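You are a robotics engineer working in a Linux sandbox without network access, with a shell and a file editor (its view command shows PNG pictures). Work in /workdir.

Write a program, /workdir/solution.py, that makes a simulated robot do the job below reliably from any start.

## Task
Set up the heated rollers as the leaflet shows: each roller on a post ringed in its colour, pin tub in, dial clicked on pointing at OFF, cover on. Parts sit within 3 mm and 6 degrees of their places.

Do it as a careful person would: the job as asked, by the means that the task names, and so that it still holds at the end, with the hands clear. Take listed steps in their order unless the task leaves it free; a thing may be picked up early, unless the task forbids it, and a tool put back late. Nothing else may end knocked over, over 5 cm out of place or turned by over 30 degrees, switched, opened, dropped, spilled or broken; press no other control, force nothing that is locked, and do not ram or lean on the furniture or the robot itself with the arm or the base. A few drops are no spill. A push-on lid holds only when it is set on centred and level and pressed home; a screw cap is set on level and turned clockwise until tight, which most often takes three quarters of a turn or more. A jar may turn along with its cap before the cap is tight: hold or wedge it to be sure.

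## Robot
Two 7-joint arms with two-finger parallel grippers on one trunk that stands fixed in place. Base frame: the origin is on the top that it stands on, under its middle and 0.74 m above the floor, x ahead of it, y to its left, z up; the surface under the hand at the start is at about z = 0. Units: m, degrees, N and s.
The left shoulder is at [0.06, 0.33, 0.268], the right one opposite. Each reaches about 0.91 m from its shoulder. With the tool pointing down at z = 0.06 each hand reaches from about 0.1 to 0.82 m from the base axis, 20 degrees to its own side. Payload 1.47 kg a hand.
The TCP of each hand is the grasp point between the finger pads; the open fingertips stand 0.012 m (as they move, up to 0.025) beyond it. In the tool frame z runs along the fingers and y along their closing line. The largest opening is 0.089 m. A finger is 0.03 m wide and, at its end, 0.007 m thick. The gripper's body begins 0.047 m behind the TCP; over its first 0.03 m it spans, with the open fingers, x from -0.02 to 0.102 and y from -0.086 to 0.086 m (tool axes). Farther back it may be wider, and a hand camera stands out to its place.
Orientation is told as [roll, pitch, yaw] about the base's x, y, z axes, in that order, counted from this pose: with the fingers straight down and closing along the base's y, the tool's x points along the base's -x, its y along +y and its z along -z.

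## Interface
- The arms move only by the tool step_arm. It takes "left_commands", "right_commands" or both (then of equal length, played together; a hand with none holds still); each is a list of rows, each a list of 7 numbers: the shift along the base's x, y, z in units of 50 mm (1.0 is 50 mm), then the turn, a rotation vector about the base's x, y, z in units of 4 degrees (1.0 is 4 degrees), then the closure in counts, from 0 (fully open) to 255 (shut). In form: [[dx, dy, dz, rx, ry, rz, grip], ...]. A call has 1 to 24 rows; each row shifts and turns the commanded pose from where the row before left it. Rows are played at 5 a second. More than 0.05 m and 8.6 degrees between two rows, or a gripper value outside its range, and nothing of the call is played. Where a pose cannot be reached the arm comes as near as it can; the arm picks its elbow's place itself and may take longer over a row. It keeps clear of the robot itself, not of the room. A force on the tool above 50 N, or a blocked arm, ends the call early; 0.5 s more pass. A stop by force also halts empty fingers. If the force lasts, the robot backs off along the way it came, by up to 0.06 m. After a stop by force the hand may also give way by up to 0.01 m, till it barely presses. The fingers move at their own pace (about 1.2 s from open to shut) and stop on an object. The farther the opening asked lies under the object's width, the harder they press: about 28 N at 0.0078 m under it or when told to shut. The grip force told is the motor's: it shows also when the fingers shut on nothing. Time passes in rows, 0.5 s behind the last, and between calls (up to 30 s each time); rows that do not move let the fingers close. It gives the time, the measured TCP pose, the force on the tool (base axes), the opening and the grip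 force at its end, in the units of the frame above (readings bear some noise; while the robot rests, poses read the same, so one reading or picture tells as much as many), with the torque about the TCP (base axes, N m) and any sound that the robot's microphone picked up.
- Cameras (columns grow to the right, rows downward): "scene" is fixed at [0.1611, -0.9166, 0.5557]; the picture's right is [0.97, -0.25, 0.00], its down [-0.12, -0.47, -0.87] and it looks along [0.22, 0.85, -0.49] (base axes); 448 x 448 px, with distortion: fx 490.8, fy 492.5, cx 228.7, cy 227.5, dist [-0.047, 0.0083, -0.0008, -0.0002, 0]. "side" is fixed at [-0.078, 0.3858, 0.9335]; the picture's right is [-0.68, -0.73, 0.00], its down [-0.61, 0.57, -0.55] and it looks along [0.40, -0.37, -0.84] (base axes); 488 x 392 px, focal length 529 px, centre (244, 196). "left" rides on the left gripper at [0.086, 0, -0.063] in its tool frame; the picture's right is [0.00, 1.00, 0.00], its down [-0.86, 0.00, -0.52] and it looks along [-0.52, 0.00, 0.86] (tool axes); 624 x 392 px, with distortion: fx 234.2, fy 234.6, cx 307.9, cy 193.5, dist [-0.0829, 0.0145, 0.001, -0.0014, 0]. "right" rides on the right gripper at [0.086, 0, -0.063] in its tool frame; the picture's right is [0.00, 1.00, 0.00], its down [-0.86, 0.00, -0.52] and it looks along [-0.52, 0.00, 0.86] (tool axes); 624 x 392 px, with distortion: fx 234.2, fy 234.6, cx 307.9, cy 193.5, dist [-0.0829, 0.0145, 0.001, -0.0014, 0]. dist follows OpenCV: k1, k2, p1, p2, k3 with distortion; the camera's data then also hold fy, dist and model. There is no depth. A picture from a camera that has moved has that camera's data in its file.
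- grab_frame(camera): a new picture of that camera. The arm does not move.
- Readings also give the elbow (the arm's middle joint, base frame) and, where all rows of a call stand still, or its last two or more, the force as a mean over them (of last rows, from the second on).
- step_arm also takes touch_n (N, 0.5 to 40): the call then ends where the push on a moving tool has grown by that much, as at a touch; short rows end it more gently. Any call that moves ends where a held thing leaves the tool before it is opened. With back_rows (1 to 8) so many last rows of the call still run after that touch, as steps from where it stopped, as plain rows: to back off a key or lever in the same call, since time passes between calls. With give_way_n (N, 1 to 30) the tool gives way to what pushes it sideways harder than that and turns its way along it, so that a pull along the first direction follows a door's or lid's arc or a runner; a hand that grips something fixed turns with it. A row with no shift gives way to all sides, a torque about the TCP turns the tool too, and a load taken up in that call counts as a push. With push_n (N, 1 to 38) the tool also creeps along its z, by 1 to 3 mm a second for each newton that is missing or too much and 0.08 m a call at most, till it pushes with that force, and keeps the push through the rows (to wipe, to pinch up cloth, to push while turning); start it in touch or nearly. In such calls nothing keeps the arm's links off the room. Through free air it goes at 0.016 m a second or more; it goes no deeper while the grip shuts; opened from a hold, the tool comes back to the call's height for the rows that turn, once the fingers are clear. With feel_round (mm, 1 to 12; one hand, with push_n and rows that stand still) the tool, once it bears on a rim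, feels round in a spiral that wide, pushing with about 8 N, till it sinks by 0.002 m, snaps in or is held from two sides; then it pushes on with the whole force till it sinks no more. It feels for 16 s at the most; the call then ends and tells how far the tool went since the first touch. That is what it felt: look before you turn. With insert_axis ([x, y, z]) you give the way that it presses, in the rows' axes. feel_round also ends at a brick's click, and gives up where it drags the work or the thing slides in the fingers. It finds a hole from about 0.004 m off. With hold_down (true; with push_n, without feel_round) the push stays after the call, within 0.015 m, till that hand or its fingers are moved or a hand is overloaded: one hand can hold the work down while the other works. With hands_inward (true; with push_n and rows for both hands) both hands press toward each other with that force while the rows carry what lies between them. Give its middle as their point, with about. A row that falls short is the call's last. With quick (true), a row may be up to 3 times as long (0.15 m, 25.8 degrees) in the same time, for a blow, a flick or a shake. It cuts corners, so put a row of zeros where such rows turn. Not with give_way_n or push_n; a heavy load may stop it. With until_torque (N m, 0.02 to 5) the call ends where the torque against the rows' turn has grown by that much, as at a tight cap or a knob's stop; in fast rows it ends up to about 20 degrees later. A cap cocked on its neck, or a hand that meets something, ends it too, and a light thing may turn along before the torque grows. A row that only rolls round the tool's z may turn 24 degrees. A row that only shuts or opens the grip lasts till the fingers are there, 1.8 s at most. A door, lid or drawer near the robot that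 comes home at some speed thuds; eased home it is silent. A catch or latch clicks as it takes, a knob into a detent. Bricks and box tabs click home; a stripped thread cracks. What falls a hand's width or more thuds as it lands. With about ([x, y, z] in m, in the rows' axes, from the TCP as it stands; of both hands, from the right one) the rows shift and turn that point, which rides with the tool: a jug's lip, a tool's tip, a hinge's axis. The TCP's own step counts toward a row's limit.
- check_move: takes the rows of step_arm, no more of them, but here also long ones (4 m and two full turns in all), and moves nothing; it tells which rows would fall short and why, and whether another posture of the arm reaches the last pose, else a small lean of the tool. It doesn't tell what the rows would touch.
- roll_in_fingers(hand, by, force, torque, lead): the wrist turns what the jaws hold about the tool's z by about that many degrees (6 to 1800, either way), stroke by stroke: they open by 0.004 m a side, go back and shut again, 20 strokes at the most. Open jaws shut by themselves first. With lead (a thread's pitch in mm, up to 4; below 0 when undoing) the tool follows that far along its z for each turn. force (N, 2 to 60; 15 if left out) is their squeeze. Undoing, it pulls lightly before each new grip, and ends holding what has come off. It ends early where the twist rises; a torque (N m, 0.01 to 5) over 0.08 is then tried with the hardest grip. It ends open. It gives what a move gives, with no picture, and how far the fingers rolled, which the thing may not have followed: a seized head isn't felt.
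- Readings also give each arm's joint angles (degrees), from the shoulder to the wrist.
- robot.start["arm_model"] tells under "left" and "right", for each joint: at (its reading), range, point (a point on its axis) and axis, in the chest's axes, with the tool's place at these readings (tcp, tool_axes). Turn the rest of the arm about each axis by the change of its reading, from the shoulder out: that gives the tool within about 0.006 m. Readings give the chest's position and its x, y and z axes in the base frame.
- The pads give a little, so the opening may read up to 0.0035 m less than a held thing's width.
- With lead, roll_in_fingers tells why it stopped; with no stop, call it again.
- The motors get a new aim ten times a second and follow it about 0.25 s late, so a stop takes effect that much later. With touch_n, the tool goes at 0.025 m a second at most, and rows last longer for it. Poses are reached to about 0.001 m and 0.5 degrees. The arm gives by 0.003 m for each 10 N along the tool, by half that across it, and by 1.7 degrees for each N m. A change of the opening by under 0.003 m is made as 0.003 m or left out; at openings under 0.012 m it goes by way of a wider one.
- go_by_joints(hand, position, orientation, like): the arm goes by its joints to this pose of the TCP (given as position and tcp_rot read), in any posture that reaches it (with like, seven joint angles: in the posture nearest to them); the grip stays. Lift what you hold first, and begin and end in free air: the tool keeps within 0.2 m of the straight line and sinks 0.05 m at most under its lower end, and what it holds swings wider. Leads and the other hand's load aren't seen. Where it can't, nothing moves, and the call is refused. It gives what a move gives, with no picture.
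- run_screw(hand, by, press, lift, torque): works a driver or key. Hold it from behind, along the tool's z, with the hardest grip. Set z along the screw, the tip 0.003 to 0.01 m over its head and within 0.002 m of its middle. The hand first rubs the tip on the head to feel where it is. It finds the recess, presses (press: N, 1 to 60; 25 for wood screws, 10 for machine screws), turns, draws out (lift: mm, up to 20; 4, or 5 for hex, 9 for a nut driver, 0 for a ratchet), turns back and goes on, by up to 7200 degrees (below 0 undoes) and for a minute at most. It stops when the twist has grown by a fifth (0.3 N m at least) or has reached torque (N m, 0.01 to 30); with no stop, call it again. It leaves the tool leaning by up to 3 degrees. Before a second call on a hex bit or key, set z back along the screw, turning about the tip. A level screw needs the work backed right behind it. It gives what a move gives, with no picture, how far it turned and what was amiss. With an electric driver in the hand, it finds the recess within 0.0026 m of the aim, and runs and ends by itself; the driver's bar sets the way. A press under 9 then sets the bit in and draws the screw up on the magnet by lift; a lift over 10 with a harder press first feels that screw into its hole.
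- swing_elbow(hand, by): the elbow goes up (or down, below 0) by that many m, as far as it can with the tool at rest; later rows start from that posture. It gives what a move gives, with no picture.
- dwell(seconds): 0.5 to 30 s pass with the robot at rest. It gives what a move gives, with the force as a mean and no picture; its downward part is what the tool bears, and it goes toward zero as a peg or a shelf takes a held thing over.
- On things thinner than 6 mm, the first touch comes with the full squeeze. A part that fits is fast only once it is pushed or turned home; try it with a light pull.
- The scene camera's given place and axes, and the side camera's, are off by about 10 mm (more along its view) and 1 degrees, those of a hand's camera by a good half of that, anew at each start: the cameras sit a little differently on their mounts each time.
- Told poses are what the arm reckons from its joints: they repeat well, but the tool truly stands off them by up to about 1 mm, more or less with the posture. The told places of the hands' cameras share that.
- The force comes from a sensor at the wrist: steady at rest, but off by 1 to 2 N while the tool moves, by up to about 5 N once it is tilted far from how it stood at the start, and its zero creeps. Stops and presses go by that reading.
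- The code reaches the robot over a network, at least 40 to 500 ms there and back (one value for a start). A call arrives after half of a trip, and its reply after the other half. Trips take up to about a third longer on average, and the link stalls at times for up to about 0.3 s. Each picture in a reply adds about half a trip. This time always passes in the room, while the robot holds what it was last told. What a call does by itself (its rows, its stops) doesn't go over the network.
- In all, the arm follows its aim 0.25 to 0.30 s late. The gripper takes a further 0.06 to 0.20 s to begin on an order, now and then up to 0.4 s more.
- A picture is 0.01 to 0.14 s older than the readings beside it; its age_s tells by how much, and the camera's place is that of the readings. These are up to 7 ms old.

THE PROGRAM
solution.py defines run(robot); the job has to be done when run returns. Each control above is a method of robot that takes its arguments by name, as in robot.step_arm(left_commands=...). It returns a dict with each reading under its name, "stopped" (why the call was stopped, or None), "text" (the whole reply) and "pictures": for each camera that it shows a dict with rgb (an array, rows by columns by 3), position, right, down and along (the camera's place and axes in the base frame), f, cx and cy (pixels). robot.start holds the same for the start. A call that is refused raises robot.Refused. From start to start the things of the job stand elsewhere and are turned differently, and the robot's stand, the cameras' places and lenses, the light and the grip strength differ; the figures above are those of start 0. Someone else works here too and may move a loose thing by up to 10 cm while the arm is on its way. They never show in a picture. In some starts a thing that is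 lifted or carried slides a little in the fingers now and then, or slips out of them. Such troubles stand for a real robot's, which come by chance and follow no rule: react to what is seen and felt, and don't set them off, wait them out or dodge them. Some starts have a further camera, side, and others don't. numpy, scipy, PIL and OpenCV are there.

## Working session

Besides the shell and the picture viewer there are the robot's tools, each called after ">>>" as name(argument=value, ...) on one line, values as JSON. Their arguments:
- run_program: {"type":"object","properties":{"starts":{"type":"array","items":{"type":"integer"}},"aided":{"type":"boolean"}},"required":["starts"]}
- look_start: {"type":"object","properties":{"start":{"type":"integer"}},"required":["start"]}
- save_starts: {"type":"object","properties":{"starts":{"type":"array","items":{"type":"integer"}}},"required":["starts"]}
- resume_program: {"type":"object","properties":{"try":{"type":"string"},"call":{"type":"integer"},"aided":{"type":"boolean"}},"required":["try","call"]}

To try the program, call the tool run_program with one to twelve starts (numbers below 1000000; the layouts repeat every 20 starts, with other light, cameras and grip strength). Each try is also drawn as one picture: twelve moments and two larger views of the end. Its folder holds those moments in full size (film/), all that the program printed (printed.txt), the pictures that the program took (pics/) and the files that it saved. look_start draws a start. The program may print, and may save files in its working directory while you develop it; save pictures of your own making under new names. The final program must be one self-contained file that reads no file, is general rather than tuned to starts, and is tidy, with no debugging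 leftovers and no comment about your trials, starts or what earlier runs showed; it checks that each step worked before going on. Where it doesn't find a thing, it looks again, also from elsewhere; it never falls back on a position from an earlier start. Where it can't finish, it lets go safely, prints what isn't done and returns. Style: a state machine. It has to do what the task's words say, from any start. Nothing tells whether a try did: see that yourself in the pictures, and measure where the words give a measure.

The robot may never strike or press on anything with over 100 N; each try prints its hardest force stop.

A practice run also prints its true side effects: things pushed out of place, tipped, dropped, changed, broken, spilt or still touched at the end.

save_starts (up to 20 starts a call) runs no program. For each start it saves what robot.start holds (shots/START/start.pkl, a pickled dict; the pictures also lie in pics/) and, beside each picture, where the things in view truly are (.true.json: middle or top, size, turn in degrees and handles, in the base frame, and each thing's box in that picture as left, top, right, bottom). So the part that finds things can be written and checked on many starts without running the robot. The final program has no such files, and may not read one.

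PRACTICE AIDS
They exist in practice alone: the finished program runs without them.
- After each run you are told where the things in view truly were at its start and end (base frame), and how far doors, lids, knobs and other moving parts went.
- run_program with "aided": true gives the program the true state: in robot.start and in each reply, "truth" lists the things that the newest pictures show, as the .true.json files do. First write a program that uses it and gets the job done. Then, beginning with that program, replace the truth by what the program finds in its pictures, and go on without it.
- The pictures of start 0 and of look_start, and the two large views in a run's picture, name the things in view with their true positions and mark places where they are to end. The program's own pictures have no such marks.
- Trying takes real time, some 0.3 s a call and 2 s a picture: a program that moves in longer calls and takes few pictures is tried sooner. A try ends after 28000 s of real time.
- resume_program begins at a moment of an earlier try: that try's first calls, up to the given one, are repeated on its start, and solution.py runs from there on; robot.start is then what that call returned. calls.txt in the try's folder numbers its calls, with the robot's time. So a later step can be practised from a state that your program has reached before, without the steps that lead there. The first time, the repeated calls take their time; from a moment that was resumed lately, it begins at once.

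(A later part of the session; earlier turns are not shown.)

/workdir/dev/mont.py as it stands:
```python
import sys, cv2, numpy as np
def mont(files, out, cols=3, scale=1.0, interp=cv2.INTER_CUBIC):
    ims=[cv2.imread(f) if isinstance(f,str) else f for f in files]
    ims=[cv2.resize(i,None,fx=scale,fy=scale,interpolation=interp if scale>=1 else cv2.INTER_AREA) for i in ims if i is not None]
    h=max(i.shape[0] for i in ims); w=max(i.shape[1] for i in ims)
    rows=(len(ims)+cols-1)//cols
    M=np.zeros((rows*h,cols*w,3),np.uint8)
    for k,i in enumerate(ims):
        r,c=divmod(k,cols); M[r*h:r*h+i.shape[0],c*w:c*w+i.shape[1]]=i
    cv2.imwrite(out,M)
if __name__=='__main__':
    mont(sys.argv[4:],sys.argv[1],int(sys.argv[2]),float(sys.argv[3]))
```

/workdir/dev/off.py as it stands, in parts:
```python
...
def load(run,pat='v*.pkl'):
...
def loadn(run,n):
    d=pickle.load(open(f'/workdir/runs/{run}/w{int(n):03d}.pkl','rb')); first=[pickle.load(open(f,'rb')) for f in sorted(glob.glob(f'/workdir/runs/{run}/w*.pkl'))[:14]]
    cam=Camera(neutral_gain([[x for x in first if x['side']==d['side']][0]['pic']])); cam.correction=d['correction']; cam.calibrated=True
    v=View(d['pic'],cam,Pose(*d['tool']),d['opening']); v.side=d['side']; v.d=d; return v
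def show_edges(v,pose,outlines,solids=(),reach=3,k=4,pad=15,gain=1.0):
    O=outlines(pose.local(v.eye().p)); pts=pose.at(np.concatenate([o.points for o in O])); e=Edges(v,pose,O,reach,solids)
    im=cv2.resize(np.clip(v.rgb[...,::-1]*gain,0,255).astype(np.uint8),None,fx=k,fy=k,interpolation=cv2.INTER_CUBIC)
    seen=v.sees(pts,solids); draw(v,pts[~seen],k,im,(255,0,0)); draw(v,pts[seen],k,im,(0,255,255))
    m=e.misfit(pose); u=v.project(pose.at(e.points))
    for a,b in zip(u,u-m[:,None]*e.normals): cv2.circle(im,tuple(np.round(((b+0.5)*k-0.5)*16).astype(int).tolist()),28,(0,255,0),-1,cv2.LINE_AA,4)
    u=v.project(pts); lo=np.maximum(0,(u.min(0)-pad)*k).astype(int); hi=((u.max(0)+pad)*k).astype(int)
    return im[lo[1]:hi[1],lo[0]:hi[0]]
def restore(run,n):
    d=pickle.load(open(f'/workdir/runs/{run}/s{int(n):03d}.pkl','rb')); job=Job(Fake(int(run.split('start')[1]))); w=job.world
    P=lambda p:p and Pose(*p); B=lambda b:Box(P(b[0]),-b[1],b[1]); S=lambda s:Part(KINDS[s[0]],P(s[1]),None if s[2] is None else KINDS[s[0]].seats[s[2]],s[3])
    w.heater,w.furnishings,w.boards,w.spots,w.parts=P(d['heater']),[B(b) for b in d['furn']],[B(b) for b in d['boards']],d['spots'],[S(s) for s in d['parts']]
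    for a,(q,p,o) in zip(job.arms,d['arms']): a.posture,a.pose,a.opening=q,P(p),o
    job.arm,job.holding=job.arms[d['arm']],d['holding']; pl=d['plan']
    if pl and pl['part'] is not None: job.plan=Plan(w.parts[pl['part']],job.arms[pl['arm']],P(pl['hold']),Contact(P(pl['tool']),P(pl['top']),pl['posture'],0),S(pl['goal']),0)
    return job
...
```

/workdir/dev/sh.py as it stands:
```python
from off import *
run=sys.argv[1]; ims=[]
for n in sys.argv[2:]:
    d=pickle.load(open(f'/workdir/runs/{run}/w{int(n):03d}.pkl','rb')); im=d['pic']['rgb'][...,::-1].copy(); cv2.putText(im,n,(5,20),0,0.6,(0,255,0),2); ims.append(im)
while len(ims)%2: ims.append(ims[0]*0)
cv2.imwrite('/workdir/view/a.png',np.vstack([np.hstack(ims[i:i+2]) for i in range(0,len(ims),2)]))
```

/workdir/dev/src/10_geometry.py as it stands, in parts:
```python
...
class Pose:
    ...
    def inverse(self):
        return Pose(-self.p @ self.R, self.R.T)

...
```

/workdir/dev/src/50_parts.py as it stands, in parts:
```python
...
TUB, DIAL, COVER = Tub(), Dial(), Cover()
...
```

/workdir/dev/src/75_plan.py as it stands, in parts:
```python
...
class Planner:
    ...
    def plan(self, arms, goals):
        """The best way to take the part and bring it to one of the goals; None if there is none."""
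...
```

```bash
cd /workdir/dev; ls ../runs/012_start0 | grep -v "^[wts][0-9]" ; cat > t21.py <<'E'
from off import *
for run,n in (('012_start0',85),('012_start17',88),('012_start13',130)):
    fs=sorted(glob.glob(f'/workdir/runs/{run}/t*.pkl')); T=pickle.load(open(fs[min(n,len(fs))-1],'rb'))
    print(run,len(fs)); 
    for t in T: print({k:v for k,v in t.items() if k not in('box',)})
    break
E
python t21.py; cat ../runs/012_start0/printed.txt | tail -20 | cut -c1-300
```

```text
calls.txt
film
film.png
log.txt
pics
printed.txt
solution.py
012_start0 209
{'name': 'roller heater', 'centre': [0.275, -0.077, 0.051], 'size': [0.335, 0.205, 0.102], 'yaw': -144.0, 'tilt': 0, 'foot_top_z': [0.0, 0.102]}
{'name': 'pink hair roller', 'centre': [0.342, -0.098, 0.084], 'size': [0.038, 0.038, 0.068], 'yaw': 179.0, 'tilt': 0, 'foot_top_z': [0.05, 0.118]}
{'name': 'pink hair roller', 'centre': [0.285, -0.138, 0.084], 'size': [0.038, 0.038, 0.068], 'yaw': 117.0, 'tilt': 0, 'foot_top_z': [0.05, 0.118]}
{'name': 'pink hair roller', 'centre': [0.399, -0.056, 0.084], 'size': [0.038, 0.038, 0.068], 'yaw': 116.0, 'tilt': 0, 'foot_top_z': [0.05, 0.118]}
{'name': 'purple hair roller', 'centre': [0.331, -0.035, 0.084], 'size': [0.032, 0.032, 0.068], 'yaw': 4.0, 'tilt': 0, 'foot_top_z': [0.05, 0.118]}
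{'name': 'purple hair roller', 'centre': [0.24, -0.1, 0.084], 'size': [0.032, 0.032, 0.068], 'yaw': 131.0, 'tilt': 0, 'foot_top_z': [0.05, 0.118]}
{'name': 'purple hair roller', 'centre': [0.375, -0.001, 0.084], 'size': [0.032, 0.032, 0.068], 'yaw': -68.0, 'tilt': 0, 'foot_top_z': [0.05, 0.118]}
{'name': 'purple hair roller', 'centre': [0.285, -0.068, 0.084], 'size': [0.032, 0.032, 0.068], 'yaw': 0.0, 'tilt': 0, 'foot_top_z': [0.05, 0.118]}
{'name': 'teal hair roller', 'centre': [0.252, -0.022, 0.084], 'size': [0.025, 0.025, 0.068], 'yaw': 157.0, 'tilt': 0, 'foot_top_z': [0.05, 0.118]}
{'name': 'teal hair roller', 'centre': [0.298, 0.011, 0.084], 'size': [0.025, 0.025, 0.068], 'yaw': 117.0, 'tilt': 0, 'foot_top_z': [0.05, 0.118]}
{'name': 'teal hair roller', 'centre': [0.207, -0.055, 0.084], 'size': [0.025, 0.025, 0.068], 'yaw': -131.0, 'tilt': 0, 'foot_top_z': [0.05, 0.118]}
{'name': 'teal hair roller', 'centre': [0.343, 0.043, 0.084], 'size': [0.025, 0.025, 0.068], 'yaw': -92.0, 'tilt': 0, 'foot_top_z': [0.05, 0.118]}
{'name': 'pin tub', 'centre': [0.206, -0.191, 0.067], 'size': [0.048, 0.048, 0.05], 'yaw': -21.0, 'tilt': 0, 'foot_top_z': [0.042, 0.092]}
{'name': 'roller cover', 'centre': [0.399, -0.401, 0.065], 'size': [0.24, 0.19, 0.113], 'yaw': -90.0, 'tilt': 0, 'foot_top_z': [0.008, 0.121]}
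{'name': 'heat dial', 'centre': [0.146, -0.11, 0.053], 'size': [0.034, 0.033, 0.018], 'yaw': -143.0, 'tilt': 0, 'foot_top_z': [0.044, 0.062]}
{'name': 'blue scarf', 'centre': [0.369, -0.628, 0.027], 'corners': [[0.287, -0.707, 0.016], [0.466, -0.704, 0.006], [0.455, -0.554, 0.031], [0.263, -0.558, 0.025]], 'top_z': 0.073, 'own_corners': [[0.435, -0.559, 0.004], [0.279, -0.567, 0.004], [0.283, -0.676, 0.004], [0.466, -0.704, 0.006]], 'lies_open': 0.28}
inspect: something does not sit right on the heater
inspect: something does not sit right on the heater
choose: no pin tub is to be seen
choose: no pin tub is to be seen
choose: no pin tub is to be seen
choose: no pin tub is to be seen
choose: no pin tub is to be seen
choose: no pin tub is to be seen
left: []
```

```bash
cd /workdir/runs; for r in 012_start17 012_start13 012_start0; do echo == $r; grep "heater sup\|PLAN" $r/log.txt | awk '{if($2=="PLAN") printf "\n%s:", $3; else printf " %s %s", $4, $5$6}' | cut -c1-100 | tr '\n' ';'; done; echo; awk '/PLAN cover/{p=1} p{print}' 012_start13/log.txt | grep -v "go_b\|LOOK" | cut -c1-170 | head -34
```

```text
== 012_start17
;pin: 0.96 [336][-0.2196 0.83 [208][;dial: 0.92 [146][-1.2444 0.98 [93][-0.1946;pink: 0.91 [260][1.7897 0.93 [256][0.007;pink: 0.97 [223][ 0.98 [220][-0.0662;pink: 0.90 [223][-0.4666 0.93 [214][;purple: 0.97 [197][0.2344 0.98 [181][-0.0747;purple: 0.95 [174][-0.4319 0.96 [182][;purple: 1.00 [214][-0.1151 0.99 [214][-0.0261;purple: 0.96 [180][-0.3313 0.96 [164][0.2255;teal: 0.97 [139][0.2136 0.99 [134][-0.0326;teal: 0.99 [155][-0.2424 0.98 [152][-0.0606;teal: 0.98 [166][ 0.97 [154][;teal: 0.99 [150][0.2468 0.99 [138][-0.2436;cover: 0.64 [177][-1.1466 0.45 [159][;== 012_start13
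;pin:;pin: 0.86 [259][-0.2269 0.83 [151][-0.193;dial: 0.98 [119][ 0.93 [89][0.1242;pink: 0.96 [172][-0.723 0.99 [153][-0.0673;pink: 0.96 [293][ 0.96 [288][-0.0463;pink: 0.96 [237][ 0.96 [233][;purple: 0.97 [165][-0.6715 0.98 [149][-0.3735;purple: 0.94 [180][ 0.91 [184][-0.0221;purple:;purple: 0.93 [219][ 0.94 [201][;purple: 0.62 [213][-0.0807 0.64 [215][;teal: 0.95 [129][-0.0734 0.97 [121][-0.3334;teal: 1.00 [165][ 0.98 [159][;teal: 0.98 [170][ 0.97 [156][;teal: 0.90 [104][0.1425 0.79 [106][;cover: 0.61 [171][ 0.39 [145][-0.1694 0.29 [150][-0.2983;== 012_start0
;pin: 0.85 [111][ 0.94 [79][0.0623;dial: 0.81 [299][0.2962 0.80 [148][-0.2914;pink: 0.94 [358][ 0.94 [356][-0.0157;pink: 0.90 [312][-1.0183 0.90 [297][;pink: 0.97 [228][ 0.98 [227][-0.0088;purple: 0.97 [273][0.1385 0.98 [265][0.3739;purple: 0.97 [277][-0.6732 0.97 [268][-0.0141;purple: 0.98 [259][ 0.97 [253][;purple: 0.69 [71][-1.0453 0.89 [45][-0.2369;teal: 0.98 [192][ 0.97 [190][;teal: 0.96 [181][-0.378 0.94 [182][;teal: 0.98 [160][-0.4769 0.93 [147][;teal: 0.97 [153][ 0.95 [144][-0.3296;cover: 0.65 [174][ 0.54 [150][-0.4277;pin: 0.00 [0][0. 0.00 [0][0.;
[1119] PLAN cover [ 0.3974 -0.402   0.008 ] tilt 0 right phi 0 cost 0.2 seat
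[1119] STATE approach s126
[1128]   step r 1  [0.3303, -0.5502, 0.3598] [-0.1, 0.0, 90.1] F [0.0, 0.3, 0.2] w 0.028   
[1131]   step r 4  [0.3964, -0.4021, 0.1738] [0.2, -0.1, 89.6] F [-0.9, 0.0, 0.3] w 0.028   
[1132] refit sup 0.85 [60] [0.3563 0.6995 0.0264] [-0.0027 -0.0018  0.2276] ev 9.0
[1132] STATE grasp s127
[1133]   step r 1  [0.3986, -0.4012, 0.1731] [-0.4, 0.1, 90.1] F [-0.1, 0.0, 0.0] w 0.028   
[1136]   step r 13 {'touch_n': 4} [0.397, -0.4015, 0.1236] [0.3, -0.1, 90.1] F [-0.5, 0.0, 0.2] w 0.028   
[1138]   step r 1  [0.3971, -0.4015, 0.1238] [0.2, -0.1, 89.8] F [-0.1, 0.4, 0.1] w 0.0179   
[1139]   step r 5  [0.3972, -0.4017, 0.1739] [0.3, -0.1, 89.8] F [-0.8, 0.1, -2.9] w 0.0179   
[1141]   step r 4  [0.3961, -0.4013, 0.2707] [0.3, -0.1, 89.8] F [-0.1, 0.3, -3.0] w 0.0179   
[1141] STATE carry s128
[1143] STATE align s129
[1144]   step r 2  [0.2392, -0.0697, 0.2436] [-0.2, -0.1, -176.9] F [0.1, 0.4, -2.6] w 0.0179   
[1145] hold firm  [11] [25] [ 0.1  0.2 -0.2] [-0.  -0.2  0.1]
[1145] hold slid * [15] [27] [ 3.   0.  -1.6] [  0.  -17.1   0. ]
[1145] heater sup 0.61 [171] [ 0.2576 -1.4443  0.0979] [-0.0039  0.0012  0.003 ]
[1148]   step r 5  [0.2325, -0.071, 0.1696] [-0.1, 16.6, -177.0] F [-3.1, 0.0, -1.9] w 0.0179   
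[1148] hold firm * [11] [28] [ 0.1 -0.   0. ] [ 0.   0.1 -0. ]
[1148] hold slid  [11] [24] [-2.4  0.1  3.1] [-0.  14.1  0. ]
[1148] heater sup 0.39 [145] [-0.1694 -0.1225  0.0621] [-0.0033  0.0005 -0.0991]
[1150]   step r 1  [0.2328, -0.0707, 0.168] [0.1, 16.6, -176.8] F [-4.7, 0.4, -1.5] w 0.0179   
[1150] STATE insert s130
[1152]   step r 9 {'touch_n': 12} [0.2343, -0.0705, 0.1616] [0.1, 17.4, -176.7] F [-0.9, -0.6, -1.3] w 0.0179  stopped in row 9 (right hand): the force on the tool change
[1152] height 0.006881202923309987
[1171]   step r 3 {'push_n': 10, 'feel_round': 5, 'insert_axis': [0, 0, -1]} [0.2325, -0.0703, 0.1608] [0.2, 19.2, -177.8] F [-0.1, 1.0, 4.2] w 0.0179   {'the right tool 
[1171] height 0.006081202923309992 clock: 1170.8
left_position: [0.3313, 0.5493, 0.36]
left_tcp_rot: [0.1, -0.2, 0.0]
left_contact_force: [0.3, 0.3, -0.6]
left_mean force: [0.24, 0.27, -0.56]
left_wrist_torque: [-0.04, 0.04, -0.01]
left_gripper_width: 0.0347
left_grasp_force: 0.2
```

```bash
cd /workdir/dev; awk '/PLAN cover/{p=1} p{print}' ../runs/012_start13/log.txt | grep "LOOK\|STATE\|height\|hold" | cut -c1-100 | head -24; awk '/PLAN cover/{p=1} p{print}' ../runs/012_start17/log.txt | grep "LOOK\|STATE\|height\|hold" | cut -c1-100 | head -14;  awk '/PLAN cover/{p=1} p{print}' ../runs/012_start0/log.txt | grep "LOOK\|STATE\|height\|hold" | cut -c1-100 | head -14
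```

```text
[1119] STATE approach s126
[1132] LOOK 123 right look
[1132] STATE grasp s127
[1141] STATE carry s128
[1143] STATE align s129
[1145] LOOK 124 right look
[1145] hold firm  [11] [25] [ 0.1  0.2 -0.2] [-0.  -0.2  0.1]
[1145] hold slid * [15] [27] [ 3.   0.  -1.6] [  0.  -17.1   0. ]
[1148] LOOK 125 right look
[1148] hold firm * [11] [28] [ 0.1 -0.   0. ] [ 0.   0.1 -0. ]
[1148] hold slid  [11] [24] [-2.4  0.1  3.1] [-0.  14.1  0. ]
[1150] STATE insert s130
[1152] height 0.006881202923309987
[1153] LOOK 126 right look
[1171] height 0.006081202923309992 clock: 1170.8
[1172] STATE align s131
[1174] LOOK 127 right look
[1174] hold firm  [11] [27] [-0.5 -0.  -0.1] [ 0.  0. -0.]
[1174] hold slid * [15] [30] [-4.3  0.2  7.8] [-0.  -3.5  0.1]
[1176] STATE insert s132
[1179] height -0.0014606002991359168
[1179] STATE release s133
[1184] LOOK 128 right look
[1184] STATE choose s134
[624] STATE approach s098
[636] LOOK 82 right look
[636] STATE grasp s099
[645] STATE carry s100
[648] STATE align s101
[650] LOOK 83 right look
[650] hold firm  [7] [27] [-0.3  0.   0.2] [0.  0.2 0. ]
[650] hold slid * [19] [30] [-4.1  0.1  9.8] [ -0.  -16.7   0. ]
[652] LOOK 84 right look
[652] hold firm * [12] [29] [0.3 0.  0.1] [-0.   0.1  0. ]
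[652] hold slid  [15] [32] [ 5.2  0.  -0.8] [-0.  -9.8  0. ]
[654] STATE insert s102
[657] height -0.002394756267832532
[657] STATE release s103
[726] STATE approach s103
[742] LOOK 101 right look
[742] STATE grasp s104
[751] STATE carry s105
[753] STATE align s106
[755] LOOK 102 right look
[755] hold firm  [6] [21] [-0.4 -0.2 -0. ] [ 0.   0.  -0.1]
[755] hold slid * [15] [24] [-1.2 -0.1  1.8] [ -0.  -17.7  -0. ]
[758] LOOK 103 right look
[758] hold firm  [9] [29] [ 0.8 -0.   0.1] [-0.   0.1  0. ]
[758] hold slid * [17] [30] [ 2.  -0.2  3.8] [ 0.  -4.2 -0.1]
[759] STATE insert s107
[763] height -0.002076479939088327
[763] STATE release s108
```

```bash
cd /workdir/dev; python sh.py 012_start17 82 83 84 85; cp ../view/a.png ../view/b.png; python sh.py 012_start13 123 124 125 127; for n in 83 84; do python - <<E
import pickle
print([t for t in pickle.load(open('/workdir/runs/012_start17/t%03d.pkl'%$n,'rb')) if 'cover' in t['name']])
E
done; for n in 124 125 127; do python - <<E
import pickle
print([t for t in pickle.load(open('/workdir/runs/012_start13/t%03d.pkl'%$n,'rb')) if 'cover' in t['name']])
E
done
```

```text
[{'name': 'roller cover', 'centre': [0.29, 0.059, 0.185], 'size': [0.24, 0.19, 0.113], 'yaw': -97.0, 'tilt': 0, 'foot_top_z': [0.127, 0.243]}]
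[{'name': 'roller cover', 'centre': [0.288, 0.051, 0.128], 'size': [0.24, 0.19, 0.113], 'yaw': -96.0, 'tilt': 9, 'foot_top_z': [0.053, 0.202]}]
[{'name': 'roller cover', 'centre': [0.239, -0.07, 0.18], 'size': [0.24, 0.19, 0.113], 'yaw': 3.0, 'tilt': 0, 'foot_top_z': [0.123, 0.237]}]
[{'name': 'roller cover', 'centre': [0.24, -0.071, 0.106], 'size': [0.24, 0.19, 0.113], 'yaw': 3.0, 'tilt': 2, 'foot_top_z': [0.046, 0.166]}]
[{'name': 'roller cover', 'centre': [0.237, -0.07, 0.11], 'size': [0.24, 0.19, 0.113], 'yaw': 3.0, 'tilt': 2, 'foot_top_z': [0.05, 0.17]}]
```

View /workdir/view/b.png

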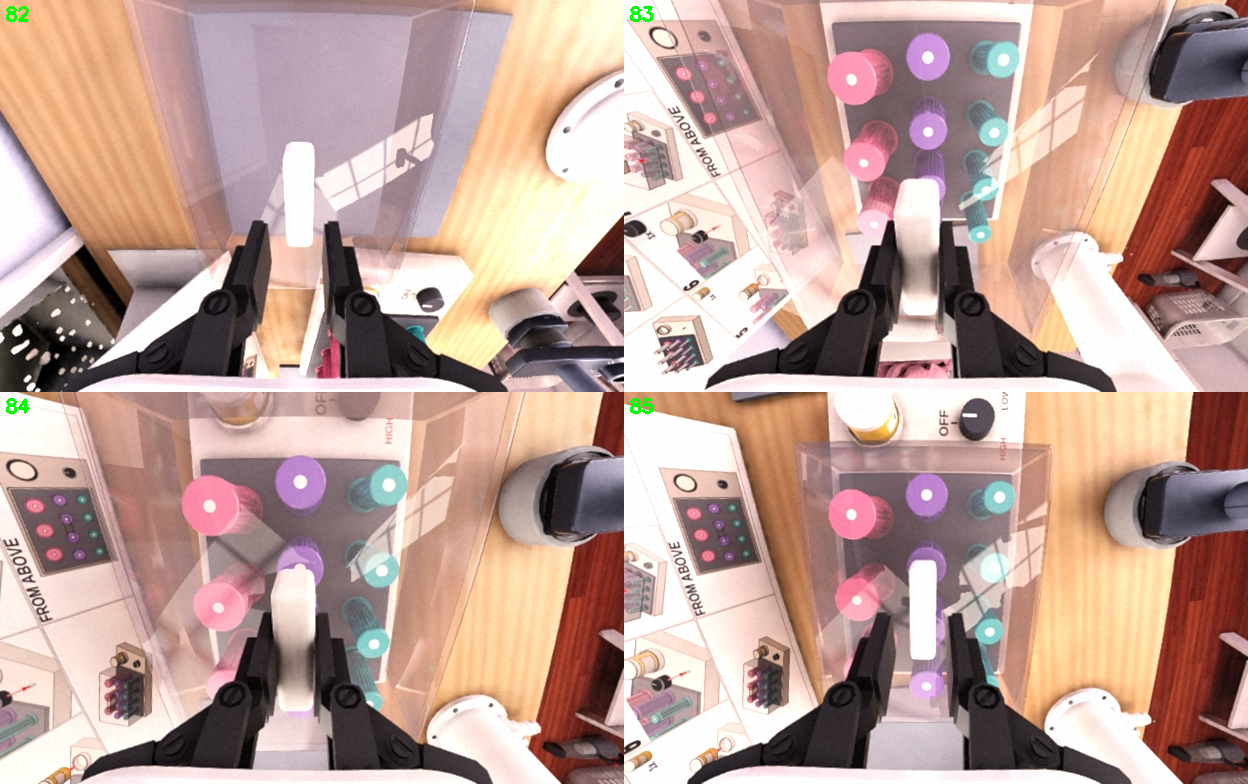

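View /workdir/view/a.png

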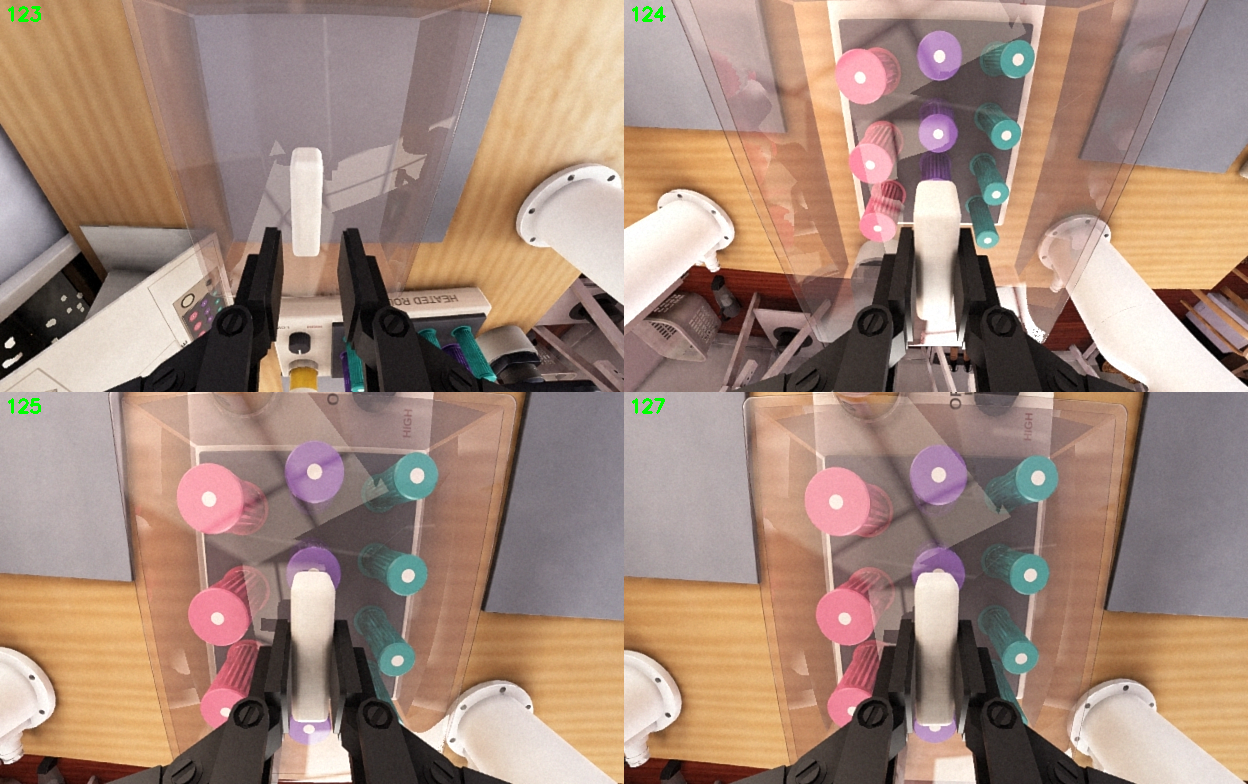

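```bash
cd /workdir/dev; cat > t20.py <<'E'
from off import *
ims=[]
for run,s,n,s0,n0 in (('012_start17',101,83,99,82),('012_start13',129,124,127,123),('012_start0',106,102,104,101)):
    job=restore(run,s); v=loadn(run,n); pose=v.tool@job.plan.hold.inverse()
    ims.append(show_edges(v,pose,COVER.outlines,(),reach=5,k=4,pad=14))
    job=restore(run,s0); v=loadn(run,n0)
    ims.append(show_edges(v,job.plan.part.pose,COVER.outlines,(),reach=5,k=4,pad=14))
mont(ims,'/workdir/view/a.png',6)
E
OMP_NUM_THREADS=1 python t20.py
```

```text
(no output)
```

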